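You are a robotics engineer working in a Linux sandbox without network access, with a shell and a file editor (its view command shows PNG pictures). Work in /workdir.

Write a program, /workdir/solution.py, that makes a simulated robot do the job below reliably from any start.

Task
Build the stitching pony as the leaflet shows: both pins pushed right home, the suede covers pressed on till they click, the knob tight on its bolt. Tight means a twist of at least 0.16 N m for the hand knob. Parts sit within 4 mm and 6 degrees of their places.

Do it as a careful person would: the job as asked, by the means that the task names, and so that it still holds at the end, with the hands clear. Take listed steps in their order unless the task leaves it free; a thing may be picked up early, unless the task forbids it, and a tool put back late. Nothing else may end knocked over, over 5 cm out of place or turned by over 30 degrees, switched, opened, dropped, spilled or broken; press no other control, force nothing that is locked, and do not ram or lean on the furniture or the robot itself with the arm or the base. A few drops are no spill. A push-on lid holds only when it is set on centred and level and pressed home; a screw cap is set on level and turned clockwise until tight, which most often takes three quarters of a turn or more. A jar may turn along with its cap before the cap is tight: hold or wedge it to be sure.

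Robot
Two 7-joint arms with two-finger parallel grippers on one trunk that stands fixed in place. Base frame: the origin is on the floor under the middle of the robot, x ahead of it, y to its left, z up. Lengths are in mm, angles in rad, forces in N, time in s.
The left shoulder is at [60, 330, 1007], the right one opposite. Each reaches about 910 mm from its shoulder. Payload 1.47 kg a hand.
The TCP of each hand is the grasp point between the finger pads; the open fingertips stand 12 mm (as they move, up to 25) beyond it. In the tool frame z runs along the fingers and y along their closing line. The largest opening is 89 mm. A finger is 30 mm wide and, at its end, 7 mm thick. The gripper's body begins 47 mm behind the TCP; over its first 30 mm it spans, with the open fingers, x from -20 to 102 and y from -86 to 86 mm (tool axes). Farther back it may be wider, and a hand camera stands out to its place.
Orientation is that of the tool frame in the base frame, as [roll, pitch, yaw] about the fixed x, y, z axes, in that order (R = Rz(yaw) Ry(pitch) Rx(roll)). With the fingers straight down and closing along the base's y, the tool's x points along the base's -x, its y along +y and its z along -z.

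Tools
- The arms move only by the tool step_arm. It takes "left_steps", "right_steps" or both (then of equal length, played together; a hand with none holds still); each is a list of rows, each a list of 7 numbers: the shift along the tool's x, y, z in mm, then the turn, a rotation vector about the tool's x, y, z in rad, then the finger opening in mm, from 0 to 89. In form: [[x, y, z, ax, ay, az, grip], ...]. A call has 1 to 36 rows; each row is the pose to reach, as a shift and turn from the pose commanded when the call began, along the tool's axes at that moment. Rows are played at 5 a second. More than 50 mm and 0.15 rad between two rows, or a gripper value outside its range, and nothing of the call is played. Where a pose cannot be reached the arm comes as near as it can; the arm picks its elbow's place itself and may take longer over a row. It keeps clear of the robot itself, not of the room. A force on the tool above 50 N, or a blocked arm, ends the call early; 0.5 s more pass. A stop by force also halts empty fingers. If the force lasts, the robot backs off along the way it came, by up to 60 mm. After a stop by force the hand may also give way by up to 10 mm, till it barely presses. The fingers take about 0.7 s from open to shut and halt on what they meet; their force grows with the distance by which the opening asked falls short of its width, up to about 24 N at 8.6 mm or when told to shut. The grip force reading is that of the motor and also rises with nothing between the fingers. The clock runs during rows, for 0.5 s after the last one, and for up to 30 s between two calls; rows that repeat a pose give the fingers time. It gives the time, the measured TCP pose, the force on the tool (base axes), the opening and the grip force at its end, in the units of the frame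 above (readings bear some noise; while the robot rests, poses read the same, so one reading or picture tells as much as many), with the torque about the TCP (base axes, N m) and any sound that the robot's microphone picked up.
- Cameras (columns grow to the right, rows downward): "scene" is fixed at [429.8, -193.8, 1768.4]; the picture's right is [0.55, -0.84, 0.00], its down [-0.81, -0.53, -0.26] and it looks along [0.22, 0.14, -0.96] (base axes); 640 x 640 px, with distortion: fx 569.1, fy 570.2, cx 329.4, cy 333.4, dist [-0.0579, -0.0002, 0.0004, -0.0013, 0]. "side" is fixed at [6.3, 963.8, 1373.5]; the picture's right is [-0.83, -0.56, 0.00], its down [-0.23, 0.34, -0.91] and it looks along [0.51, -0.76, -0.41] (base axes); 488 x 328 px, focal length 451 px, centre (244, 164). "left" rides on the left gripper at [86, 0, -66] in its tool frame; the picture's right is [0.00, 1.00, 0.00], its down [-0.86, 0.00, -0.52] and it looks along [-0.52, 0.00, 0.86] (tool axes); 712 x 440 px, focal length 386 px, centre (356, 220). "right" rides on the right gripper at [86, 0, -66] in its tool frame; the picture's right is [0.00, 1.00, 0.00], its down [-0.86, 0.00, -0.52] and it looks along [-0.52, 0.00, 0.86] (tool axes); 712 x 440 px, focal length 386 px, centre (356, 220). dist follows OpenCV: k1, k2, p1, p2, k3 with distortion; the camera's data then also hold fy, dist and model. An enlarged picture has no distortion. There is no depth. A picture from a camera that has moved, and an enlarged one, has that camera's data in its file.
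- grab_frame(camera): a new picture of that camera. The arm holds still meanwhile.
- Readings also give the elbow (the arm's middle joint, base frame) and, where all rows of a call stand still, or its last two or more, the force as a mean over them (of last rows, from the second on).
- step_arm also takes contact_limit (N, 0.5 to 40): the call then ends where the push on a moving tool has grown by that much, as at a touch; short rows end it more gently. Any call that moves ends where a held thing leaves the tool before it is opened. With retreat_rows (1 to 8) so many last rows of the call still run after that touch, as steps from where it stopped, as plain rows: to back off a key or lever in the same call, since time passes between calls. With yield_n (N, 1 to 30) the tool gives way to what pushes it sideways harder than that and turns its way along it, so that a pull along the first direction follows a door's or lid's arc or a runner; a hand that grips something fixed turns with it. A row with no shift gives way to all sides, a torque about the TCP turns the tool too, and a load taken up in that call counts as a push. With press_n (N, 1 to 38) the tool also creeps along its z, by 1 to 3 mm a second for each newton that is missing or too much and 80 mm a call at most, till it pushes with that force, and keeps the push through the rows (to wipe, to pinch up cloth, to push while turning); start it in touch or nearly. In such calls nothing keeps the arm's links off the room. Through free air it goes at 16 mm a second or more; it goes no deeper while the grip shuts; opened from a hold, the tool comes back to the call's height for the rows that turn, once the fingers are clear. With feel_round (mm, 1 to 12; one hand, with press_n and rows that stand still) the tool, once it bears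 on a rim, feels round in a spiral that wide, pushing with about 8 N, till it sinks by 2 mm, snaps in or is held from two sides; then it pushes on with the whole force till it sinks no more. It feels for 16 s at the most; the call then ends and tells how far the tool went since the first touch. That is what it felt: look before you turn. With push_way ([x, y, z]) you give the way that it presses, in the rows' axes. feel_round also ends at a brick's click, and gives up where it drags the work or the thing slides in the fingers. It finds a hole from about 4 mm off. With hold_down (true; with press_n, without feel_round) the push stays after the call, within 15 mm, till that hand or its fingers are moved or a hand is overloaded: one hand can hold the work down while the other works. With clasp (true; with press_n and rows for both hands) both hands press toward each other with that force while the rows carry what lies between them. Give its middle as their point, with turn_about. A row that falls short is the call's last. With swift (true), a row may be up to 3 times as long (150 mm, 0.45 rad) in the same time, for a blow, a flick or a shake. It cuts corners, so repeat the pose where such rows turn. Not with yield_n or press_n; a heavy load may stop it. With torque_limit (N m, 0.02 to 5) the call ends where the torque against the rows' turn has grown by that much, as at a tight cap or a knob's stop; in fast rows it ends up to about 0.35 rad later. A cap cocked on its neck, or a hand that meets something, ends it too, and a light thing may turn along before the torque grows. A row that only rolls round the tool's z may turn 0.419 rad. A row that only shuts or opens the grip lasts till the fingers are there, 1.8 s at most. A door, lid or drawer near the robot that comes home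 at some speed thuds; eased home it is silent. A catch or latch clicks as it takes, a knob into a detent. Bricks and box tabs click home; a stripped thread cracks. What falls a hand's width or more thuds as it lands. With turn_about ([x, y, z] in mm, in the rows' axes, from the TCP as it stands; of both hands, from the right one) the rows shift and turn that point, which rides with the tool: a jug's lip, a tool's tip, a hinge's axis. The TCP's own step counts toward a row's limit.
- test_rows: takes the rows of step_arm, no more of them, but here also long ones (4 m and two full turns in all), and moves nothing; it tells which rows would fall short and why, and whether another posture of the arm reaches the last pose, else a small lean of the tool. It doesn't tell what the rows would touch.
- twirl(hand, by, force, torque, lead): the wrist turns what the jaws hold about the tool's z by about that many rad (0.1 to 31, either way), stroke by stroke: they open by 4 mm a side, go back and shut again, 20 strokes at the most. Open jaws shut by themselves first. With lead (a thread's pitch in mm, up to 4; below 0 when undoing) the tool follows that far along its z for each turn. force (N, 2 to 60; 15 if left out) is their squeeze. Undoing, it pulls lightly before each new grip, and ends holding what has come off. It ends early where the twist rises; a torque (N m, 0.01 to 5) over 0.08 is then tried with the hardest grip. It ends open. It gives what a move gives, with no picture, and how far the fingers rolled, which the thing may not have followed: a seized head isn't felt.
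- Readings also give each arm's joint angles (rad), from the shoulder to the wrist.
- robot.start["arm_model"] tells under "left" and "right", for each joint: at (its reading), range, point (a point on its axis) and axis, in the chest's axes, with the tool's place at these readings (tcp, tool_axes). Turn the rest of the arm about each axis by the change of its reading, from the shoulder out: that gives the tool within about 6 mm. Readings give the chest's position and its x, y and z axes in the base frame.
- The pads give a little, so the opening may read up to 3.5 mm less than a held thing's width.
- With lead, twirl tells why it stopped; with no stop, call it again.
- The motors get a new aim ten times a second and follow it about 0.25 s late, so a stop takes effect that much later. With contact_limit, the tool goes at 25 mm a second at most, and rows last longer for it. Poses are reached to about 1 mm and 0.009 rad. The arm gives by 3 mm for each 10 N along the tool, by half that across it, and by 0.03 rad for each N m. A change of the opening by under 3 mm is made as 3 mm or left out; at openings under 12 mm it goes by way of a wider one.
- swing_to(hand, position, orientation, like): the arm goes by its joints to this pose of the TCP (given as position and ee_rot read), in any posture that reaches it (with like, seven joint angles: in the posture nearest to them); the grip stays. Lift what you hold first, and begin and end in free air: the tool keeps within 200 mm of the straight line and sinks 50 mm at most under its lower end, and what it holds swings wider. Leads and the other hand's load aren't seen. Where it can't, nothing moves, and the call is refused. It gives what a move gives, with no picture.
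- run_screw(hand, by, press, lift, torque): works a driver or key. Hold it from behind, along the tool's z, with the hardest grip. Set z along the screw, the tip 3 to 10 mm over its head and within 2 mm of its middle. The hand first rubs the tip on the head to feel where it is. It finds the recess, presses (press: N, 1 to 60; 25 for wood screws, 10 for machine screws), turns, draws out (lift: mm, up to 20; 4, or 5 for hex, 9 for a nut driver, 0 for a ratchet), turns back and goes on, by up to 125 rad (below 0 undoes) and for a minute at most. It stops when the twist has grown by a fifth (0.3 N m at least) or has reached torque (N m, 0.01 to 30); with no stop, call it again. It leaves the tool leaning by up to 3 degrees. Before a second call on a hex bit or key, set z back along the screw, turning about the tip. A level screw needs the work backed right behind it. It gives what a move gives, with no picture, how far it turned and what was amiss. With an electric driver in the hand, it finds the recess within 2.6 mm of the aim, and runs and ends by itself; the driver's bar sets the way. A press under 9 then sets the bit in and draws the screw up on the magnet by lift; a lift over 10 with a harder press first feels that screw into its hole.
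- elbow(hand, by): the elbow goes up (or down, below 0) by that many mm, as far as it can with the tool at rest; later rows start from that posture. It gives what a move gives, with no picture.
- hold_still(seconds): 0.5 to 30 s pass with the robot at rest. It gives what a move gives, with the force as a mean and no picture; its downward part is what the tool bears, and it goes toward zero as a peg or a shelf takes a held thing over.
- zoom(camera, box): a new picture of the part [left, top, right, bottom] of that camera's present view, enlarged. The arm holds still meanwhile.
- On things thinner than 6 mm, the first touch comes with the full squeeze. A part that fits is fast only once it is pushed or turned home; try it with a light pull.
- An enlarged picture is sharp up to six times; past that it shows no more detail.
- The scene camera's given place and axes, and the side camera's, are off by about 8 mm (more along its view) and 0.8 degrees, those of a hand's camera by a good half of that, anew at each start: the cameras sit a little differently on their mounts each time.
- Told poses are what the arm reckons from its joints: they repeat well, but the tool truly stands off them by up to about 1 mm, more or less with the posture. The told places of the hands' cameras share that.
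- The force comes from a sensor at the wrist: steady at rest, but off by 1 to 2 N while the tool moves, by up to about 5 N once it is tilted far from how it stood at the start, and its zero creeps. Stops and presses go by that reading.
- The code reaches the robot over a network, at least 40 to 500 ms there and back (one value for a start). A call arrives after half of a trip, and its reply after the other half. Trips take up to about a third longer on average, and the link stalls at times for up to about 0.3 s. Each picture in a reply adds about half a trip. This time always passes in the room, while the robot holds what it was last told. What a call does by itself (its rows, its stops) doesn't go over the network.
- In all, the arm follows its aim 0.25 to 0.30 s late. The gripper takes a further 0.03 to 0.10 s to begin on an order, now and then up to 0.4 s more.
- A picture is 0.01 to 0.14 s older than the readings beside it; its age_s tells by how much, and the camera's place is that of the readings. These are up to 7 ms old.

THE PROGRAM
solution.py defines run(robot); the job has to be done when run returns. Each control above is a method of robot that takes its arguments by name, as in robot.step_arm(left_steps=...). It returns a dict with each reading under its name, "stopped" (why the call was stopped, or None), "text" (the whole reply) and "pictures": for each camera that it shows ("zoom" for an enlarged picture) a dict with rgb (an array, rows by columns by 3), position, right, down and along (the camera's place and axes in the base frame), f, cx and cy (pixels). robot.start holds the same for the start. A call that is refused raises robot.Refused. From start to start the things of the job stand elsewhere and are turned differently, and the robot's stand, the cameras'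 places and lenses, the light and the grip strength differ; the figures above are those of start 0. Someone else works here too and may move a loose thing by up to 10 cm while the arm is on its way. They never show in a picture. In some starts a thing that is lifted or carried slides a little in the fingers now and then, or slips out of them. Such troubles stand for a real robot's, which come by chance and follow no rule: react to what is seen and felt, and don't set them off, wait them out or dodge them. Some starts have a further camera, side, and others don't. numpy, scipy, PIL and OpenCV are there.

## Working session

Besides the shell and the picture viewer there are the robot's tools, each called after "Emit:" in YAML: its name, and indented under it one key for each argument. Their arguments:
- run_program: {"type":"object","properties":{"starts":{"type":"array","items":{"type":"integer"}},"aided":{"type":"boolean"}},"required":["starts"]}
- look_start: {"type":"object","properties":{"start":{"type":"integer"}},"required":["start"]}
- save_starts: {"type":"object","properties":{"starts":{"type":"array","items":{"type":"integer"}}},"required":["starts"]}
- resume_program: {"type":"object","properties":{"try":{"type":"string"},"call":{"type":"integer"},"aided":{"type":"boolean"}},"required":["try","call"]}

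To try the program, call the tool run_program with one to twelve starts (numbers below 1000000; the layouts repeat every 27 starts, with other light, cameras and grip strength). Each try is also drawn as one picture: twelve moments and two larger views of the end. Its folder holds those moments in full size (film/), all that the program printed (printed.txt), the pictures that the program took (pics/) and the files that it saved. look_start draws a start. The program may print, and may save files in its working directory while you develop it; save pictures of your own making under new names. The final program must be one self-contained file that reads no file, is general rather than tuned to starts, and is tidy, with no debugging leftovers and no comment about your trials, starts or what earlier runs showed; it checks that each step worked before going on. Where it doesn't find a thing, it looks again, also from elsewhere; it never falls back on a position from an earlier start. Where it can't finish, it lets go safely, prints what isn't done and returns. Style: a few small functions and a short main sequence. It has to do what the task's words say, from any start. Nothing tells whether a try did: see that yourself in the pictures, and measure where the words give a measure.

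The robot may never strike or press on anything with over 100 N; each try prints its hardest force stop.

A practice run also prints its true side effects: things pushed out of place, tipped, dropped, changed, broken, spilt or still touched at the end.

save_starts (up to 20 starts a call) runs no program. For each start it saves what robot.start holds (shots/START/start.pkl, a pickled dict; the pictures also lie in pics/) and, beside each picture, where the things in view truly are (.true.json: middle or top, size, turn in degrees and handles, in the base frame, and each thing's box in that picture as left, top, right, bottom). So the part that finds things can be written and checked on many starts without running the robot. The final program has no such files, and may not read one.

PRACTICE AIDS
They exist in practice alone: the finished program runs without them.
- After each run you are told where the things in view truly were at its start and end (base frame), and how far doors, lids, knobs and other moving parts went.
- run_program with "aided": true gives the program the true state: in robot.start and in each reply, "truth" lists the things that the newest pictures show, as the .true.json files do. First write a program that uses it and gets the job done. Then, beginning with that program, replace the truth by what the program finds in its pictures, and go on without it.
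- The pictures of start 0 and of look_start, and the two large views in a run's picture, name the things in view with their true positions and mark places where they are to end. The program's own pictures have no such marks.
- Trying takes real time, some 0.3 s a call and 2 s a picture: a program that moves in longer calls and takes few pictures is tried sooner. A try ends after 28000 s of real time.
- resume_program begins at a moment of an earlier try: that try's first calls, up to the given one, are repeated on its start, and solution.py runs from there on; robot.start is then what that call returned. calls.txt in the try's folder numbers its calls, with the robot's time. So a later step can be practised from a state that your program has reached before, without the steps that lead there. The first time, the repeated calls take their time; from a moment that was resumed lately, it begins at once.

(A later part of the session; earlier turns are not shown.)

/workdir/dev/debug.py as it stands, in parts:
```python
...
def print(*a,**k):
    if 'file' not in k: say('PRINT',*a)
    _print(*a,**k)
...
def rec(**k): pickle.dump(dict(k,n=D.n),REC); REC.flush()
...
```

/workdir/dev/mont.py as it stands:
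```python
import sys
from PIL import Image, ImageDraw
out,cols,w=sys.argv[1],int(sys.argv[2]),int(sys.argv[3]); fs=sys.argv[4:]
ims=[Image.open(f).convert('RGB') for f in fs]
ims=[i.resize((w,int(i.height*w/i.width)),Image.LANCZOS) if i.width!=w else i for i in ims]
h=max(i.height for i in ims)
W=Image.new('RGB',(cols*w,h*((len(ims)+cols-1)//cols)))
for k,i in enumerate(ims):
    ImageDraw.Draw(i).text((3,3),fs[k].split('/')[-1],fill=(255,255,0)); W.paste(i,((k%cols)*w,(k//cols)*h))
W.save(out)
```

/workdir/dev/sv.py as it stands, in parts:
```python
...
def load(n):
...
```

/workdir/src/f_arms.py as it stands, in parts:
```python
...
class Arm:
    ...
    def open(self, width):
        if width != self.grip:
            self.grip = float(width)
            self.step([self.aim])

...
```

```bash
cd /workdir; cut -c1-200 runs/035_start6/log.txt | head -150
```

```text
[435 710s c1] INSTALL knob
[435 710s c1]  LOCATE knob
[443 723s c2]   find knob [ 589.2 -446.9  762.7] up [0.01, -0.02, 1.0] 0.82 2 views true[0.2 1.1 0.7]
[443 723s c5]  grip knob right price 8.7 w 35.8 z [0.02, -0.01, -1.0] -> [0.01, 1.0, -0.0] local [ 0.   0.  34.1]
[446 731s c6]  recheck knob d[-0.   0.3 -0.2] r[-0.4  0.   0.1] share 0.85/164 1 views true[0.2 1.4 0.5]
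[449 736s c6]   width 35.8 F [-0.2 -0.5 -0.7]
[451 738s c6]  load knob tool d [-0.5  0.6  0.4] r [0.2 1.2 0.1] share 0.77/149 1 views true[ 1.1  1.5 -0.2]
[451 738s c6]  PUT knob
[463 754s c8]   recheck base d[2.7 4.6 1.1] r[0.1 0.  1.4] share 0.73/2038 3 views true[ 1.2 -0.   0.9]
[463 754s c8]   recheck bolt d[ 0.4  0.1 -0.6] r[0.7 0.  0.4] share 0.72/155 3 views true[ 0.6 -1.1  2.3]
[463 754s c9]   load knob tool d [ 1.5  0.4 -1.3] r [-0.3  1.1  0.6] share 0.74/323 3 views true[0.1 0.6 0.9]
[463 754s c9]   STEADY bolt
[463 754s c13]    grip bolt left price 6.1 w 22 z [0.02, -0.86, -0.51] -> [0.02, -0.86, -0.51] local [ -0.    0.1 -29.7]
[468 770s c13]    recheck bolt d[-0.1 -0.  -0.7] r[-0.7 -0.   0.1] share 0.63/53 1 views true[ 0.5 -1.1  1.6]
[471 775s c13]     width 22.1 F [ 0.1 -0.8  0.4]
[474 775s c14]   recheck base d[-0.1 -0.1 -0.6] r[-0.   0.  -0.1] share 0.73/1411 3 views true[ 1.1 -0.1  0.3]
[474 775s c14]   recheck bolt d[ 0.5 -0.  -0.3] r[ 0.2 -0.   0.4] share 0.78/148 3 views true[ 0.6 -1.3  2.1]
[474 775s c15]   load knob tool d [-0.  0. -0.] r [-0.  -0.3  0. ] share 0.74/259 3 views true[0.1 0.8 0.8]
[476 782s c15]   push 6 short -3.3 side [0.6 0.  0.5] F [-1.2 -3.6  0. ] w 35.8 FREE
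[479 782s c16]   recheck base d[-0.4  0.1  0.4] r[-0.5  0.4 -0.1] share 0.71/1224 3 views true[ 0.7 -0.1  0.7]
[479 782s c16]   recheck bolt d[0.1 0.  0. ] r[-0.1 -0.  -0.1] share 0.71/59 3 views true[ 0.5 -2.3  1.8]
[479 782s c17]   load knob tool d [-0.2  0.  -0.1] r [-0.   0.7  0. ] share 0.73/259 3 views true[1.1 1.1 0.9]
[480 787s c17]   screw 2.09 -> 2.09 Mz -0.030 F [-2.4 -1.7 -4.1] w 35.8 at [ 567.3 -227.4  866.4] q7 -0.23 elbow [ 230.1 -548.  1116.9]
[484 793s c17]   screw -2.09 -> -2.09 Mz -0.007 F [-0.2 -0.5 -2.8] w 35.8 at [ 567.4 -229.6  865.3] q7 -1.98 elbow [ 191.9 -596.  1021.1]
[485 796s c17]   screw 2.09 -> 2.09 Mz -0.060 F [-1.6 -2.2 -8.3] w 35.8 at [ 567.6 -225.9  865.9] q7 -0.24 elbow [ 231.8 -544.9 1121. ]
[489 802s c17]   screw -2.09 -> -2.09 Mz 0.005 F [-0.3 -0.6 -3.6] w 35.8 at [ 568.2 -228.   865.8] q7 -2.0 elbow [ 195.1 -594.1 1028.9]
[490 805s c17]   screw 2.09 -> 2.09 Mz -0.035 F [ -2.4  -2.  -13.4] w 35.8 at [ 569.5 -222.3  865.2] q7 -0.25 elbow [ 235.2 -540.  1125. ]
[494 811s c17]   screw -2.09 -> -2.09 Mz 0.021 F [ 0.9  0.8 -7. ] w 35.8 at [ 569.1 -224.9  865.3] q7 -2.02 elbow [ 198.  -592.1 1036.1]
[495 813s c17] PRINT Starting this step afresh: the thread doesn't take the knob
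[495 813s c17] CLEAR_HANDS
[500 822s c17]  SET_DOWN
[500 822s c18]   PUT knob STAGE [ 677.4 -255.6  740. ] up[0. 0. 1.]
[505 832s c19]    load knob tool d [-0.6  0.  -0.5] r [ 0.   0.1 -0. ] share 0.77/160 1 views true[0.4 1.2 0.3]
[507 836s c19]      > stopped in row 7 (right hand): CONTACT
[507 836s c19]    push 6 short 0.2 side [0.3 0.  0. ] F [-0.3 -0.5 -0.6] w 35.8 stopped
[508 836s c19]    load knob tool d [-0.1  0.  -0.1] r [ 0.  -0.1 -0. ] share 0.78/160 1 views true[-0.6  1.3 -0.2]
[510 839s c19]    rest knob short 0.3 fast False
[512 844s c19] LOCATE base
[516 849s c20]  find base [ 567.6 -150.6  850.6] up [0.01, -0.0, 1.0] 0.73 2 views true[ 1.6  1.4 81.6]
[516 849s c20] INSTALL knob
[516 849s c20]  LOCATE knob
[522 858s c21]   find knob [ 678.9 -255.1  753.6] up [-0.01, -0.03, 1.0] 0.82 2 views true[-0.1  0.9  0.6]
[522 858s c24]  grip knob right price 8.9 w 35.8 z [0.03, -0.01, -1.0] -> [-0.01, 1.0, -0.01] local [-0.   0.  34.1]
[526 865s c24]  recheck knob d[ 0.   0.1 -0.2] r[ 0.1 -0.2  0.1] share 0.78/139 1 views true[-0.1  1.1  0.4]
[529 870s c24]   width 35.8 F [-0.3 -0.4 -0.3]
[531 872s c24]  load knob tool d [-0.7  0.4 -0.9] r [ 0.7 -0.  -0.4] share 0.72/140 1 views true[-0.1  1.   0.5]
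[531 872s c24]  PUT knob
[544 887s c26]   recheck base d[-0.4 -0.1  0.5] r[ 0.4 -0.3 -0.1] share 0.74/2161 3 views true[0.8 0.9 0.8]
[544 887s c26]   recheck bolt d[-0.1  0.1 -0.7] r[ 0.7  0.  -0.1] share 0.71/114 3 views true[-0.2 -1.2  2.2]
[544 887s c27]   load knob tool d [ 0.8  0.1 -1. ] r [-0.1 -0.6 -0.7] share 0.73/297 3 views true[-0.1 -0.1  0.9]
[544 887s c27]   STEADY bolt
[544 887s c28]    grip bolt left price 5.8 w 22 z [0.01, -0.86, -0.51] -> [0.01, -0.86, -0.51] local [ -0.    0.1 -29.7]
[549 898s c28]    recheck bolt d[-0.1 -0.  -0.8] r[-0.8 -0.   0.1] share 0.67/53 1 views true[-0.4 -1.2  1.4]
[552 903s c28]     width 21.8 F [ 0.2 -1.   0.1]
[555 903s c29]   recheck base d[-0.  -0.1 -0.2] r[0.1 0.  0. ] share 0.74/1524 3 views true[0.8 0.8 0.6]
[555 903s c29]   recheck bolt d[-0.3 -0.1 -0.5] r[ 0.4  0.  -0.4] share 0.73/114 3 views true[-0.4 -1.6  2.2]
[555 903s c30]   load knob tool d [0.  0.  0.1] r [-0.   0.4 -0. ] share 0.72/221 3 views true[-0.2 -0.2  0.8]
[557 910s c30]   push 6 short -2.9 side [ 1.1  0.  -0.1] F [ 0.9 -4.1  0.5] w 35.5 FREE
[560 910s c31]   recheck base d[-0.1 -0.2 -0.1] r[-0.3  0.1  0. ] share 0.73/1466 3 views true[0.7 0.6 0.5]
[560 910s c31]   recheck bolt d[0.1 0.1 0.1] r[-0.1 -0.  -0.1] share 0.73/62 3 views true[ 0.  -3.1  1.7]
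[560 910s c32]   load knob tool d [-0.1  0.   0.1] r [-0.   0.7 -0. ] share 0.68/222 3 views true[0.2 0.6 0.8]
[561 915s c32]   screw 2.09 -> 2.09 Mz -0.043 F [ 1.3  0.5 -5. ] w 35.5 at [ 567.9 -226.2  863.5] q7 -0.65 elbow [ 218.  -571.1 1081.1]
[565 921s c32]   screw -2.09 -> -2.09 Mz 0.010 F [-1.4 -0.3 -3.5] w 35.5 at [ 567.4 -227.2  864.6] q7 -2.33 elbow [ 177.9 -599.9  965.1]
[566 924s c32]   screw 2.09 -> 2.09 Mz -0.042 F [ 1.  -0.3 -8.1] w 35.5 at [ 568.6 -224.1  864.4] q7 -0.66 elbow [ 219.8 -568.9 1085. ]
[570 930s c32]   screw -2.09 -> -2.09 Mz 0.011 F [-0.1 -0.5 -5.8] w 35.5 at [ 568.1 -225.8  864.7] q7 -2.34 elbow [ 181.1 -599.9  971. ]
[571 933s c32]   screw 2.09 -> 2.09 Mz -0.053 F [  0.4  -0.6 -13.3] w 35.5 at [ 570.3 -220.5  863.7] q7 -0.67 elbow [ 223.1 -566.  1086. ]
[575 939s c32]   screw -2.09 -> -2.09 Mz 0.020 F [ 0.2 -0.4 -9.2] w 35.5 at [ 569.4 -222.6  864.6] q7 -2.36 elbow [ 182.9 -599.1  973.9]
[576 941s c32] PRINT Starting this step afresh: the thread doesn't take the knob
[576 941s c32] CLEAR_HANDS
[581 951s c32]  SET_DOWN
[581 951s c34]   PUT knob STAGE [ 679.4 -255.6  740. ] up[0. 0. 1.]
[585 957s c34]    load knob tool d [-0.1  0.  -0.1] r [ 0.   0.1 -0. ] share 0.71/140 1 views true[-0.1  1.6  1. ]
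[587 960s c34]      > stopped in row 7 (right hand): CONTACT
[587 960s c34]    push 6 short 0.4 side [0.4 0.2 0. ] F [ 0.3 -0.4 -0.1] w 35.5 stopped
[588 960s c34]    load knob tool d [0.1 0.  0.1] r [ 0. -0. -0.] share 0.70/140 1 views true[0.1 1.3 0.3]
[590 964s c34]    rest knob short 0.8 fast False
[592 967s c34] LOCATE base
[597 974s c36]  find base [ 568.4 -149.9  850.1] up [0.0, -0.0, 1.0] 0.72 2 views true[ 0.4  1.1 81.1]
[597 974s c36] INSTALL knob
[597 974s c36]  LOCATE knob
[605 986s c37]   find knob [ 678.9 -255.1  754. ] up [0.03, 0.01, 1.0] 0.81 2 views true[-0.1  0.9  1. ]
[605 986s c39]  grip knob right price 9.6 w 35.8 z [-0.03, -0.01, -1.0] -> [-0.01, 1.0, -0.0] local [ 0.   0.  34.1]
[611 998s c39]  recheck knob d[-0.1  0.6 -0.1] r[ 0.   0.3 -0. ] share 0.79/139 1 views true[-0.1  1.4  0.9]
[614 1002s c39]   width 35.8 F [-0.2 -0.5 -0.2]
[616 1005s c39]  load knob tool d [-2.8  0.4  2.1] r [ 0.6 -0.8 -0. ] share 0.79/137 1 views true[ 3.2 -0.6 -1.2]
[616 1005s c39]  PUT knob
[627 1018s c41]   recheck base d[ 0.5 -0.3  1.1] r[ 0.2 -0.1  0. ] share 0.74/2203 3 views true[0.9 0.6 1. ]
[627 1018s c41]   recheck bolt d[-0.6  0.2 -0.6] r[ 0.7  0.  -0.7] share 0.66/113 3 views true[ 0.2 -1.4  2.4]
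[627 1018s c42]   load knob tool d [ 2.8  0.3 -2. ] r [-0.4  1.8 -0.1] share 0.73/306 3 views true[0.4 0.5 1.2]
[627 1018s c42]   STEADY bolt
[627 1018s c43]    grip bolt left price 5.9 w 22 z [-0.0, -0.86, -0.51] -> [-0.0, -0.86, -0.51] local [ -0.    0.1 -29.7]
[632 1030s c43]    recheck bolt d[-0.3 -0.  -0.7] r[-0.8  0.   0.3] share 0.71/53 1 views true[-0.  -1.4  1.6]
[635 1034s c43]     width 21.8 F [ 0.3 -1.2  0.1]
[638 1034s c44]   recheck base d[-0.2 -0.6 -0.8] r[-0.   0.1  0. ] share 0.74/1568 3 views true[0.7 0.  0.1]
[638 1034s c44]   recheck bolt d[-0.5  0.  -0.3] r[ 0.2  0.  -0.8] share 0.78/104 3 views true[ 0.2 -2.1  1.9]
[638 1034s c45]   load knob tool d [ 0.  0. -0.] r [ 0.  -0.2 -0. ] share 0.74/221 3 views true[0.4 0.4 1.2]
[640 1040s c45]   push 6 short -4.0 side [ 0.8  0.  -0.5] F [ 0.2 -3.3 -0.7] w 35.8 FREE
[643 1040s c46]   recheck base d[-0.2  0.6  0.3] r[-0.2  0.1 -0. ] share 0.75/1466 3 views true[0.5 0.7 0.4]
[643 1040s c46]   recheck bolt d[ 0.1 -0.  -0. ] r[-0.  -0.  -0.1] share 0.65/60 3 views true[ 0.8 -4.3  1.4]
[643 1040s c46]   load knob tool d [-0.1 -0.   0.1] r [-0.   0.6  0. ] share 0.74/222 3 views true[0.2 0.4 0.4]
[644 1046s c47]   screw 2.09 -> 2.09 Mz -0.039 F [ 1.2 -1.1 -4.4] w 35.8 at [ 567.8 -226.4  865.5] q7 -0.74 elbow [ 227.1 -552.8 1111.9]
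[648 1052s c47]   screw -2.09 -> -2.09 Mz -0.001 F [-0.5  0.1 -3. ] w 35.8 at [ 568.  -227.7  865.1] q7 -2.48 elbow [ 186.9 -598.9 1009.9]
[649 1055s c47]   screw 2.09 -> 2.09 Mz -0.038 F [-0.3 -2.1 -7.8] w 35.8 at [ 568.7 -223.7  865. ] q7 -0.75 elbow [ 229.  -551.1 1111.1]
[653 1061s c47]   screw -2.09 -> -2.09 Mz 0.010 F [-1.  -0.3 -4.6] w 35.8 at [ 568.7 -226.3  865.1] q7 -2.48 elbow [ 188.9 -598.  1011.9]
[654 1064s c47]   screw 2.09 -> 2.09 Mz -0.040 F [  0.2  -1.4 -13.6] w 35.8 at [ 569.9 -219.9  864.7] q7 -0.76 elbow [ 231.  -550.2 1112.2]
[658 1070s c47]   screw -2.09 -> -2.09 Mz 0.018 F [-1.6 -0.2 -7.4] w 35.8 at [ 569.7 -222.9  864.3] q7 -2.5 elbow [ 190.  -598.1 1012.9]
[659 1072s c47] PRINT Starting this step afresh: the thread doesn't take the knob
[659 1072s c47] CLEAR_HANDS
[664 1082s c47]  SET_DOWN
[664 1082s c48]   PUT knob STAGE [ 679.4 -255.6  740. ] up[0. 0. 1.]
[668 1092s c48]    load knob tool d [-0.2 -0.  -0.1] r [0.  0.9 0. ] share 0.77/141 1 views true[0.  0.5 0.2]
[670 1096s c48]      > stopped in row 7 (right hand): CONTACT
[670 1096s c48]    push 6 short 0.4 side [1.  0.4 0. ] F [-0.1 -0.9 -0.1] w 35.8 stopped
[671 1096s c48]    load knob tool d [-0.1  0.   0.1] r [ 0.   0.4 -0. ] share 0.78/141 1 views true[0.4 0.9 0.3]
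[673 1099s c49]    rest knob short 0.8 fast False
[675 1104s c49] LOCATE base
[680 1111s c49]  REFUSED swing_to was refused: it found no way there; nothing moved
[682 1113s c50]  find base [ 570.  -149.   850.1] up [0.0, -0.0, 1.0] 0.75 2 views true[ 1.   1.  81.1]
[682 1113s c50] INSTALL knob
[682 1113s c50]  LOCATE knob
[690 1125s c51]   find knob [ 681.7 -253.9  753.9] up [-0.02, -0.02, 1.0] 0.83 2 views true[-0.3  1.1  0.9]
[690 1125s c53]  grip knob right price 9.7 w 35.8 z [-0.03, 0.01, -1.0] -> [0.0, 1.0, -0.0] local [-0.  -0.  34.1]
[695 1134s c53]  recheck knob d[-0.2  0.  -0. ] r[0.1 0.2 0.1] share 0.78/146 1 views true[-0.4  1.2  0.9]
[698 1139s c53]   width 35.8 F [ 0.4 -0.8 -0.7]
[700 1141s c53]  load knob tool d [-2.9  0.4  1.4] r [ 0.2 -0.9  0. ] share 0.78/147 1 views true[ 2.5  0.3 -1.3]
[700 1141s c53]  PUT knob
[711 1154s c55]   recheck base d[ 0.2 -0.4  1. ] r[ 0.2 -0.2  0.1] share 0.73/2191 3 views true[1.1 0.5 0.8]
[711 1154s c55]   recheck bolt d[-0.5  0.1 -0.6] r[ 0.6  0.  -0.6] share 0.63/114 3 views true[ 0.4 -1.8  2.3]
[711 1154s c55]   load knob tool d [ 2.   0.4 -1.5] r [-0.3  1.6  0.3] share 0.74/317 3 views true[0.6 0.5 0.5]
[711 1154s c56]   STEADY bolt
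[711 1154s c57]    grip bolt left price 5.9 w 22 z [-0.01, -0.86, -0.51] -> [-0.01, -0.86, -0.51] local [ -0.    0.1 -29.7]
[716 1165s c57]    recheck bolt d[-0.2 -0.  -0.8] r[-0.9  0.   0.2] share 0.66/53 1 views true[ 0.2 -1.8  1.4]
[719 1170s c57]     width 21.8 F [ 0.  -1.6 -0.1]
[722 1170s c58]   recheck base d[-0.2 -0.2 -0.2] r[0.1 0.  0. ] share 0.74/1547 3 views true[1.  0.3 0.7]
[722 1170s c58]   recheck bolt d[-0.4  0.  -0.2] r[ 0.2  0.  -0.6] share 0.77/105 3 views true[ 0.4 -2.2  2.5]
[722 1170s c58]   load knob tool d [ 0.1 -0.  -0.1] r [ 0.  -0.1 -0. ] share 0.75/231 3 views true[0.6 0.6 0.5]
[724 1176s c58]     > stopped in row 9 (right hand): CONTACT
[724 1176s c58]   push 6 short 3.3 side [ 0.3 -0.   0.3] F [ 0.3 -0.1 -0.1] w 35.8 stopped
[727 1176s c59]   recheck base d[-0.   0.3 -0.1] r[-0.2  0.1  0. ] share 0.71/1472 3 views true[1.  0.6 0.6]
[727 1176s c59]   recheck bolt d[0.2 0.1 0.1] r[ 0. -0. -0.] share 0.70/68 3 views true[ 0.2 -3.5  2.7]
[727 1176s c60]   load knob tool d [ 0.1  0.  -0.1] r [-0.  -0.1  0. ] share 0.72/229 3 views true[0.5 0.7 0.4]
[728 1181s c60]   screw 2.09 -> 2.10 Mz -0.020 F [ 2.6 -0.4 -4.1] w 35.8 at [ 569.8 -231.3  866.2] q7 -0.74 elbow [ 225. -555. 1110.]
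[732 1187s c60]   screw -2.10 -> -2.10 Mz -0.011 F [-0.3 -0.4  0.1] w 35.8 at [ 568.8 -230.8  866.9] q7 -2.47 elbow [ 186.1 -600.2 1006.1]
[733 1190s c60]   screw 2.09 -> 2.10 Mz -0.040 F [ 0.2 -1.1 -8.4] w 35.8 at [ 571.1 -221.4  866.1] q7 -0.75 elbow [ 229.1 -553.1 1110.1]
[737 1196s c60]   screw -2.10 -> -2.09 Mz 0.007 F [-0.8 -0.4 -4.5] w 35.8 at [ 569.9 -222.7  866.4] q7 -2.48 elbow [ 189.1 -598.  1008. ]
[738 1199s c60]   screw 2.09 -> 2.09 Mz -0.052 F [  0.7  -0.8 -13.1] w 35.8 at [ 572.4 -217.   865. ] q7 -0.76 elbow [ 231.  -551.  1110.1]
[742 1206s c60]   screw -2.09 -> -2.09 Mz 0.006 F [-1.1 -0.4 -7.1] w 35.8 at [ 571.4 -219.4  865.7] q7 -2.48 elbow [ 191.  -597.  1009.9]
[743 1208s c60] PRINT Starting this step afresh: the thread doesn't take the knob
[743 1208s c60] CLEAR_HANDS
[748 1218s c60]  SET_DOWN
```

```bash
cd /workdir; grep -l -i "stroke\|Mz\|knob" runs/0[01]*/printed.txt runs/02[0-4]*/printed.txt; ls /tmp/e*.py dev/*.py | tr '\n' ' '
```

```text
runs/004_start17/printed.txt
runs/020_start17/printed.txt
runs/021_start17/printed.txt
runs/022_start17/printed.txt
/tmp/e1.py /tmp/e10.py /tmp/e2.py /tmp/e3.py /tmp/e4.py /tmp/e5.py /tmp/e6.py /tmp/e7.py /tmp/e8.py /tmp/e9.py dev/build.py dev/core0.py dev/debug.py dev/ed.py dev/exp.py dev/fake.py dev/fit0.py dev/lab.py dev/mont.py dev/p1.py dev/p3.py dev/pics.py dev/q1.py dev/rec.py dev/s1.py dev/show.py dev/sv.py dev/truth.py 
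```

```bash
cd /workdir; cat /tmp/e8.py | head -70; for r in 020 021 022; do echo == $r; cut -c1-190 runs/${r}_start17/printed.txt | head -50; done
```

```text
def run(robot):
    cell=restore(robot,'cover1'); base=cell.all('base')[0]; ax=base.T[:3,0]
    arm=cell.left; bolt=cell.all('bolt')[0]; arm.other.park(); refine(arm,bolt)
    goal=base.T@SEAT['bolt']@shift(0,0,-5); way=-95*goal[:3,2]
    arm,w,tool,end=plan(cell,bolt,goal,way,arms=[arm]); pick(arm,bolt,tool,w,60*Z); goal=nearest(goal,bolt,end,arm); spin=inv(base.T)@goal
    arm.go(shift(way)@end,end,but=[base]); arm.reserve(end,shift(way/2)@end); v=arm.other.look(apply(goal,(0,0,-45)),170,np.array([-1,0,.4])); inhand(arm,[base],[v]); draw(v,[bolt,base],f'bolt_other')
    insert(arm,base.T@spin,ax,82,3); release(arm,w); arm.other.park()
    bolt.T=base.T@SEAT['bolt']; T=poke(arm,apply(base.T@SEAT['bolt'],(0,0,-10)),ax)
    for d in (3,1,0,-1,-2):
        r=arm.line(shift(-d*ax)@T,pace=2,contact_limit=2.5); say(arm,f'poke {d}',r,T)
        if r['stopped']: break
    bolt.T=base.T@SEAT['bolt']; keep(cell,'bolt')
    arm=cell.right; washer=cell.all('washer')[0]; refine(arm,washer); goal=bolt.T@shift(0,0,65.4+6.5); way=28*ax
    arm,w,tool,end=plan(cell,washer,goal,way,arms=[arm]); pick(arm,washer,tool,w,60*Z); spin=inv(bolt.T)@nearest(goal,washer,end,arm)
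    arm.go(shift(way)@end,end,but=[bolt]); inhand(arm,[bolt]); print(rel(base,bolt,base.T@SEAT['bolt'])); insert(arm,bolt.T@spin,-ax,18,4); release(arm,w); keep(cell,'washer')
    knob=cell.all('knob')[0]; vs=refine(arm,knob); draw(vs[1],[knob],'knob0'); goal=bolt.T@shift(0,0,80); way=20*ax; G=grasps('knob')[0]; only=(G[:,2,2]<-.99)&(norm(G[:,:2,3],axis=1)<1)
    price,_,w,tool,end=cheapest([(Station(arm,knob,knob.T,60*Z,only),Station(arm,knob,goal,way,only))]); pick(arm,knob,tool,w,60*Z)
    end=frame(-ax,Z,end[:3,3]); arm.go(shift(way)@end,end,but=[bolt]); inhand(arm,[bolt]); keep(cell,'knobheld')
    end=shift(bolt.T[:3,3]+bolt.T[:3,2]*85.5-apply(end@arm.hold,(0,0,0)))@end
    arm.line(shift(4*ax)@end); r=arm.line(shift(-20*ax)@end,pace=2,contact_limit=5); say(arm,'knob touch',r,end); keep(cell,'knobon')
== 020
  refine bolt [566.7 256.5 765.5] rot [ 67.  -71.6  65.7] 0.81
plan bolt left 4.2 22 pick z [-0.04, -0.49, -0.87] put z [0.0, -0.5, -0.87] 4.6 s
[211 t396] shut off [-0.  -0.2 -0.4] 0.5deg F[0.  0.  1.1] M[ 90. -10.   0.] w22.0 
  in hand moved [ 0.  -1.8 -0.5] [-0.4 -0.7 -0.7] 0.79
[218 t416] probe short -2.6  off [ 0.5 -2.6 -1.1] 0.2deg F[-0.2 -0.1  0.6] M[100. -10. -10.] w22.0 
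poke -0.0833724878780614 [ 0. -1.  0.]
[225 t435] poke 3 off [0.4 3.4 0.1] 0.3deg F[0.5 0.1 0.9] M[160.  20. -90.] w0.0 
[226 t436] poke 1 off [-0.2  0.7  0. ] 0.2deg F[0.6 0.3 0.6] M[ 150.   20. -110.] w0.0 
[227 t437] poke 0 off [0.  0.4 0. ] 0.2deg F[0.  1.  0.9] M[ 150.   20. -130.] w0.0 
[228 t438] poke -1 off [ 0.1 -0.1  0. ] 0.5deg F[0.8 1.9 1. ] M[ 150.   20. -110.] w0.0 
[229 t438] poke -2 off [-0.1 -2.7  0.2] 0.4deg F[1.1 1.7 1.1] M[140.  20. -70.] w0.0 
checkpoint bolt 229 020_start17
  refine washer [ 668.2 -264.7  765.6] rot [-72.  -69.1 -70.6] 0.81
plan washer right 5.8 27.4 pick z [-0.01, -0.28, -0.96] put z [0.48, 0.26, -0.84] 3.0 s
[239 t457] shut off [ 0.8 -0.1  0.5] 0.2deg F[ 1.2 -0.2  2.1] M[110.   0.  10.] w27.3 
  in hand moved [-1.9  0.4  0.4] [0.2 0.  0.6] 0.86
seat err [0. 0. 0.] [0. 0. 0.]
[244 t469] probe short 19.3  the force on the tool changed off [  0.5 -19.3  -0.8] 0.2deg F[-0.1 -1.  -0.1] M[100.   0.  30.] w27.3 
[247 t472] probe short 17.6  the force on the tool changed off [  1.9 -17.6   0.4] 0.5deg F[ 0.  -1.5 -0.2] M[110.  20.  50.] w27.3 
[250 t476] probe short 16.4  the force on the tool changed off [  0.6 -16.4  -1.5] 0.2deg F[ 0.  -1.   0.1] M[100.  30.  50.] w27.3 
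[253 t479] probe short -1.8  off [-1.5  1.8 -1.2] 0.5deg F[ 0.3 -1.9 -0.1] M[130.  10.  70.] w27.3 
checkpoint washer 255 020_start17
  refine knob [ 662.9 -364.8  763.5] rot [  4.6   1.2 172.6] 0.88
[265 t501] shut off [-0.1  0.1  0.3] 0.2deg F[ 0.2 -0.7  0.3] M[120.  40.   0.] w36.4 
  in hand moved [0.  1.3 0.5] [ 3.7 -1.1 -2.1] 0.79
checkpoint knobheld 268 020_start17
[270 t511] knob touch off [ 0.4 11.4  0. ] 0.3deg F[-0.6 -1.1 -0.7] M[-110.  -10.  -20.] w36.0 stopped in row 12 (right hand): CONTACT
checkpoint knobon 270 020_start17
== 021
[-0.5  0.8  0.5  1.8  1.3  1.4 -2.5] [[-0.  1.  0.]
 [ 0. -0.  1.]
 [ 1.  0. -0.]]
[271 t513] roll 2.09 at [1.5 1.1 1.9] [  0.5   0.4 119.8] Mz -0.049 L[-0.5  2.8  0.9] q7 -0.46 F[-0.1 -3.9  2.1] M[230. -50. -90.] w36.0 
clock: 512.8
left_position: [598.1, 16.8, 865.7]
left_ee_rot: [1.573, -1.044, 0.003]
left_force: [-0.5, 2.8, 0.9]
left_moment: [0.16, 0.0, -0.13]
left_width: 0.0
left_finger_force: 22.3
left_joint angles: [-0.876, 1.813, 1.405, 1.864, -0.147, 0.552, -1.203]
left_elbow: [281.0, 514.0, 927.9]
right_position: [596.3, -130.7, 866.0]
right_ee_rot: [-1.566, 0.519, -0.003]
right_force: [-0.1, -3.9, 2.1]
right_moment: [0.23, -0.05, -0.09]
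right_width: 36.0
right_finger_force: 27.8
right_joint angles: [-0.377, 0.827, 0.347, 1.784, 1.326, 1.433, -0.457]
right_elbow: [298.0, -405.0, 1169.1]
right joints allow a turn about the tool's z of: [3.491, -2.618]
chest position: [0.0, 0.0, 1007.0]
chest axes: [[1.0, 0.0, 0.0], [0.0, 1.0, 0.0], [0.0, 0.0, 1.0]]
[273 t517] roll -4.19 at [1.8 0.2 3. ] [  0.   -0.3 -91.9] Mz -0.010 L[ 0.5 -0.4  0.9] q7 -3.06 F[-0.2 -0.8  0.5] M[-50. -10. -60.] w45.8 right hand out of reach, approached as far as the ar
[275 t522] roll 4.19 at [ 1.4 -0.2  6.1] [  0.3  -0.3 148.7] Mz -0.040 L[0.2 2.7 1.8] q7 0.29 F[-1.  -4.4  1.9] M[ 70. -40. -10.] w35.7 
[277 t526] roll -4.19 at [ 1.4 -0.4  7.6] [  0.4  -0.1 -92.1] Mz -0.020 L[ 0.4 -0.1  0.9] q7 -3.06 F[-0.1 -0.6  0.2] M[-10. -20. -40.] w45.5 
[279 t531] roll 4.19 at [1.  0.2 9.8] [ -0.1  -0.1 148.5] Mz -0.039 L[0.9 2.9 0.9] q7 0.28 F[-1.2 -4.9  1. ] M[100. -40. -30.] w35.7 
[281 t535] roll -4.19 at [ 2.3 -0.4 10.6] [  0.2  -0.1 -91.8] Mz -0.020 L[ 0.5 -0.2  0.7] q7 -3.06 F[-0.1 -0.6  0.4] M[-20. -20. -50.] w46.5 
[283 t539] roll 4.19 at [ 1.7 -1.2 12.4] [  0.    0.1 148.6] Mz -0.049 L[1.  2.1 0.3] q7 0.28 F[-1.2 -3.3  1.5] M[150. -50.  30.] w34.6 
[285 t543] roll -4.19 at [ 2.  -0.5 13.2] [  0.2  -0.2 -92. ] Mz -0.020 L[ 0.5 -0.2  0.7] q7 -3.06 F[-0.1 -0.6  0.5] M[-50. -20. -40.] w45.5 
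[287 t548] roll 4.19 at [ 1.2 -0.4 15.4] [  0.   -0.5 148.7] Mz -0.051 L[1.2 2.4 0.9] q7 0.28 F[-1.2 -3.5  1.1] M[130. -50.  60.] w34.6 
[289 t552] roll -4.19 at [ 1.9 -0.3 16.5] [  0.   -0.1 -91.7] Mz -0.020 L[ 0.6 -0.2  0.8] q7 -3.06 F[-0.4 -0.5  0.4] M[-40. -20. -80.] w45.5 
[291 t556] roll 4.19 at [ 0.9 -0.4 18.6] [  0.1  -0.5 148.6] Mz -0.051 L[1.1 2.5 0.9] q7 0.28 F[-1.1 -3.6  1.1] M[ 60. -50.  70.] w35.3 
[293 t560] roll -4.19 at [ 2.   0.1 18.7] [  0.1  -0.4 -92.2] Mz -0.029 L[ 0.5 -0.5  0.8] q7 -3.06 F[-0.4 -0.9  0.4] M[-30. -30. -80.] w45.8 
[295 t564] roll 4.19 at [ 1.1 -0.6 21.3] [  0.   -0.2 148.8] Mz -0.050 L[1.4 1.9 1.1] q7 0.28 F[-1.6 -3.4  1. ] M[ 30. -50.  20.] w35.7 
[297 t568] roll -4.19 at [ 2.  -0.4 21.9] [  0.3  -0.4 -92.1] Mz -0.009 L[ 0.4 -0.4  1. ] q7 -3.06 F[-0.5 -0.6  0.5] M[ -40.  -10. -100.] w46.5 
[299 t573] roll 4.19 at [ 0.7 -0.3 23.8] [ -0.1   0.1 148.2] Mz -0.040 L[0.5 1.4 0.4] q7 0.26 F[-0.1 -3.3  0.7] M[ 10. -40. -40.] w35.7 
[300 t574] still F[ 0.2 -3.3  0.5] M[ 30. -40. -40.] w35.7 
checkpoint knobturned 300 021_start17
== 022
[303 t579] roll -3.67 at [ -1.   -0.5 -13.3] [  0.3   0.3 149.7] Mz -0.019 L[ 0.4 -0.4  0.8] q7 -2.71 F[-0.1 -0.7  0.3] M[-30. -20. -50.] w46.5 
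[305 t582] roll 3.14 at [ -0.1   0.2 -13.3] [  0.1  -0.2 -30. ] Mz -0.050 L[ 0.3 -0.3  0.8] q7 -0.22 F[-0.6 -0.6  0.4] M[-30. -50. -90.] w35.7 
[307 t586] roll -3.14 at [ -0.5  -0.9 -13.4] [  0.   -0.1 149.8] Mz -0.009 L[ 0.4 -0.2  0.7] q7 -2.72 F[-0.3 -0.8  0. ] M[ 20. -10. -70.] w46.5 
[309 t589] roll 3.14 at [ -0.4  -0.7 -13.3] [ -0.1   0.1 -30.1] Mz -0.039 L[ 0.2 -0.2  0.8] q7 -0.22 F[-0.8 -0.6  0.5] M[-40. -40. -90.] w34.6 
[311 t593] roll -3.14 at [ -0.5  -1.1 -13.6] [  0.3  -0.1 149.8] Mz -0.010 L[ 0.3 -0.2  0.7] q7 -2.71 F[ 0.  -0.6  0.5] M[-60. -10. -40.] w45.5 
[313 t595] roll 3.14 at [  1.5   0.5 -13.6] [  -0.6    0.1 -156.2] Mz -0.022 L[0.4 0.  0.6] q7 -1.99 F[ 1.9 -0.6  0.3] M[-200.  -20.   30.] w35.7 stopped in row 4 (right hand): the torque gr
clock: 595.0
left_position: [598.0, 16.2, 865.7]
left_ee_rot: [1.571, -1.044, 0.005]
left_force: [0.4, 0.0, 0.6]
left_moment: [0.1, 0.02, -0.08]
left_width: 0.0
left_finger_force: 22.8
left_joint angles: [-0.873, 1.813, 1.405, 1.864, -0.145, 0.548, -1.204]
left_elbow: [281.0, 512.9, 928.1]
right_position: [595.2, -121.9, 863.8]
right_ee_rot: [1.672, -1.426, 3.034]
right_force: [1.9, -0.6, 0.3]
right_moment: [-0.2, -0.02, 0.03]
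right_width: 35.7
right_finger_force: 28.4
right_joint angles: [-1.089, 1.662, 1.33, 1.899, 0.031, 0.744, -1.991]
right_elbow: [239.9, -563.9, 968.1]
right joints allow a turn about the tool's z of: [5.76, -1.396]
chest position: [0.2, 0.2, 1007.0]
chest axes: [[1.0, 0.0002, -0.0001], [-0.0002, 1.0, -0.0002], [0.0001, 0.0002, 1.0]]
stopped in row 4 (right hand): the torque grew by the amount asked; the commanded pose is now the measured one
[314 t596] still F[-0.2 -0.3  0.3] M[-200.  -10.  -30.] w35.7 
[315 t598] roll 0.50 at [  0.2  -0.9 -13.9] [  -0.2    0.4 -143.8] Mz -0.209 L[ 0.5 -0.3  0.8] q7 -1.83 F[-0.9 -0.6  0.4] M[ -20. -210.  -80.] w35.7 stopped in row 7 (right hand): the torque
[316 t599] still F[-0.9 -0.4  0.2] M[  40. -230.  -40.] w35.7 
[317 t602] roll 0.50 at [  0.4  -1.9 -14.6] [  -0.2    0.2 -121.1] Mz -0.380 L[ 0.5 -0.3  0.7] q7 -1.52 F[-0.1 -1.3  1.2] M[  10. -380.    0.] w34.3 stopped in row 10 (right hand): the torqu
[318 t604] still F[-0.1 -0.2  0.4] M[-110. -370.  -90.] w34.3 
[319 t606] roll 0.50 at [  0.   -3.8 -14.7] [   0.     0.8 -109.7] Mz -0.409 L[ 0.5 -0.3  0.7] q7 -1.37 F[ 0.7 -0.4  1.4] M[ -60. -410. -220.] w35.3 stopped in row 6 (right hand): the torque
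[320 t607] still F[ 0.5 -0.6  1.1] M[ -50. -390. -200.] w35.3 
clock: 622.2
left_position: [597.9, 15.7, 865.8]
left_ee_rot: [1.571, -1.044, 0.005]
left_force: [0.5, -0.3, 0.8]
left_mean force: [0.51, -0.3, 0.82]
left_moment: [0.13, 0.01, -0.1]
left_width: 0.0
left_finger_force: 23.0
left_joint angles: [-0.873, 1.815, 1.405, 1.862, -0.145, 0.548, -1.204]
left_elbow: [281.0, 512.9, 928.1]
right_position: [598.3, -123.4, 868.3]
right_ee_rot: [-1.583, -0.436, -0.004]
right_force: [-0.3, -0.5, 0.6]
right_mean force: [-0.73, -0.54, 0.8]
right_moment: [-0.08, -0.01, -0.06]
right_width: 52.8
```

```bash
cd /workdir; cat > /tmp/w/t1.py <<'E'
import pickle,numpy as np,sys
np.set_printoptions(precision=2,suppress=True)
def recs(run):
    f=open(f'/workdir/runs/{run}/rec.pkl','rb'); R=[]
    while True:
        try: R.append(pickle.load(f))
        except EOFError: return R
run,a,b=sys.argv[1],int(sys.argv[2]),int(sys.argv[3])
for r in recs(run):
    if r['what']=='move' and a<=r['n']<=b:
        s=r['state']; rows=r['args'].get('right_steps') or r['args'].get('left_steps')
        print(r['n'],r['control'][:4],'L' if 'left_steps' in r['args'] else 'R',np.array(rows[-1]) if rows else '',{k:v for k,v in r['args'].items() if k.endswith(('limit','_n'))},'STOP' if r['stopped'] else '','R',s['right_position'],s['right_force'],'L',s['left_position'],s['left_force'])
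E
python3 /tmp/w/t1.py 035_start6 471 497; python3 dev/mont.py /tmp/w/m.png 1 1900 runs/035_start6/d0474_load* runs/035_start6/d0479_load*
```

```text
471 step L [0. 0. 0. 0. 0. 0. 0.] {}  R [561.8, -259.2, 865.5] [-0.1, 0.1, -0.3] L [564.1, -90.9, 866.5] [0.1, -0.8, 0.4]
475 step R [ 0.95  5.46 15.31  0.02 -0.02 -0.01  0.  ] {}  R [567.2, -243.9, 865.8] [0.1, 0.5, -0.5] L [564.1, -91.0, 866.5] [0.1, -0.5, 0.2]
476 step R [ 0.55  0.07 17.58  0.    0.   -0.    0.  ] {'contact_limit': 6}  R [567.8, -228.6, 866.1] [-1.2, -3.6, 0.0] L [565.1, -88.8, 866.3] [0.3, 2.8, 0.3]
480 step R [ 0.    0.    0.5   0.   -0.    2.09  0.  ] {'press_n': 5}  R [567.3, -227.4, 866.4] [-1.2, -4.0, 2.8] L [565.2, -88.3, 866.1] [-0.3, 3.6, 0.6]
481 step R [ 0.   0.  -1.5  0.   0.   0.   0. ] {}  R [567.0, -228.4, 866.3] [-0.7, -2.6, 0.5] L [564.8, -89.0, 866.0] [0.2, 2.2, 0.2]
482 step R [-0.   0.  -4.5  0.   0.   0.   0. ] {'contact_limit': 4}  R [567.2, -230.5, 866.7] [-1.5, 0.8, 0.7] L [564.4, -91.4, 866.2] [1.9, -1.0, 0.1]
483 step R [ 0.11 -0.03  3.53  0.    0.   -0.    0.  ] {}  R [567.3, -229.1, 866.4] [-2.4, -1.8, 1.4] L [564.8, -90.0, 865.9] [1.2, 1.4, 0.2]
484 step R [ 0.   -0.   -0.5  -0.   -0.   -2.09  0.  ] {}  R [567.4, -229.6, 865.3] [-0.5, -2.8, -0.1] L [563.9, -90.4, 866.1] [0.3, 2.0, 0.3]
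485 step R [0.   0.   0.5  0.   0.   2.09 0.  ] {'press_n': 9}  R [567.6, -225.9, 865.9] [-0.3, -8.2, 3.0] L [565.7, -87.3, 866.2] [-1.0, 7.2, 0.7]
486 step R [ 0.  -0.  -2.7  0.   0.   0.   0. ] {}  R [567.7, -226.7, 865.7] [-1.1, -5.9, 2.5] L [565.3, -88.0, 866.2] [0.3, 5.4, 0.0]
487 step R [ 0.   0.  -4.5  0.   0.   0.   0. ] {'contact_limit': 4}  R [567.2, -228.5, 865.7] [-1.3, -1.8, 1.7] L [564.5, -89.5, 866.4] [1.2, 1.9, 0.3]
488 step R [ 0.03 -0.17  2.72  0.    0.   -0.    0.  ] {}  R [567.5, -227.5, 865.7] [-1.5, -3.9, 1.7] L [564.8, -88.9, 866.2] [1.0, 3.5, 0.5]
489 step R [-0.    0.   -0.5  -0.    0.   -2.09  0.  ] {}  R [568.2, -228.0, 865.8] [-0.6, -3.6, -0.2] L [564.3, -89.3, 866.2] [0.2, 3.2, 0.2]
490 step R [-0.   -0.    0.5   0.   -0.    2.09  0.  ] {'press_n': 14}  R [569.5, -222.3, 865.2] [-1.1, -13.3, 3.4] L [566.8, -83.9, 866.3] [-0.8, 10.7, 1.9]
491 step R [-0.   0.  -4.2  0.   0.   0.   0. ] {}  R [569.0, -223.5, 865.2] [0.4, -9.1, 2.4] L [566.2, -85.5, 866.2] [-0.3, 8.4, 1.1]
492 step R [ 0.   0.  -4.5  0.   0.   0.   0. ] {'contact_limit': 4}  R [568.3, -225.4, 865.5] [0.6, -5.5, 0.1] L [565.5, -87.6, 866.3] [0.3, 5.6, 0.5]
493 step R [ 0.43 -0.19  2.19  0.   -0.   -0.    0.  ] {}  R [568.9, -224.4, 865.2] [-0.8, -7.6, 1.7] L [565.9, -86.3, 866.2] [0.1, 7.2, 0.7]
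494 step R [-0.   -0.   -0.5   0.   -0.   -2.09  0.  ] {}  R [569.1, -224.9, 865.3] [0.8, -7.0, 1.2] L [565.5, -86.6, 866.0] [0.1, 6.9, 0.6]
495 step R [  1.34  -2.86 -26.68   0.02  -0.02  -0.     0.  ] {}  R [565.3, -246.6, 867.7] [-0.2, 0.4, -0.5] L [564.4, -90.6, 866.2] [0.9, -0.7, 0.0]
496 step L [ 0.  0.  0.  0.  0.  0. 35.] {}  R [565.4, -246.3, 867.8] [-0.2, 0.5, -0.5] L [564.3, -90.5, 866.2] [0.3, -0.8, 0.0]
497 step L [  0.   0. -60.   0.   0.   0.  35.] {}  R [565.4, -246.3, 867.8] [-0.2, 0.4, -0.5] L [562.5, -38.9, 896.4] [0.3, -0.8, 0.1]
```

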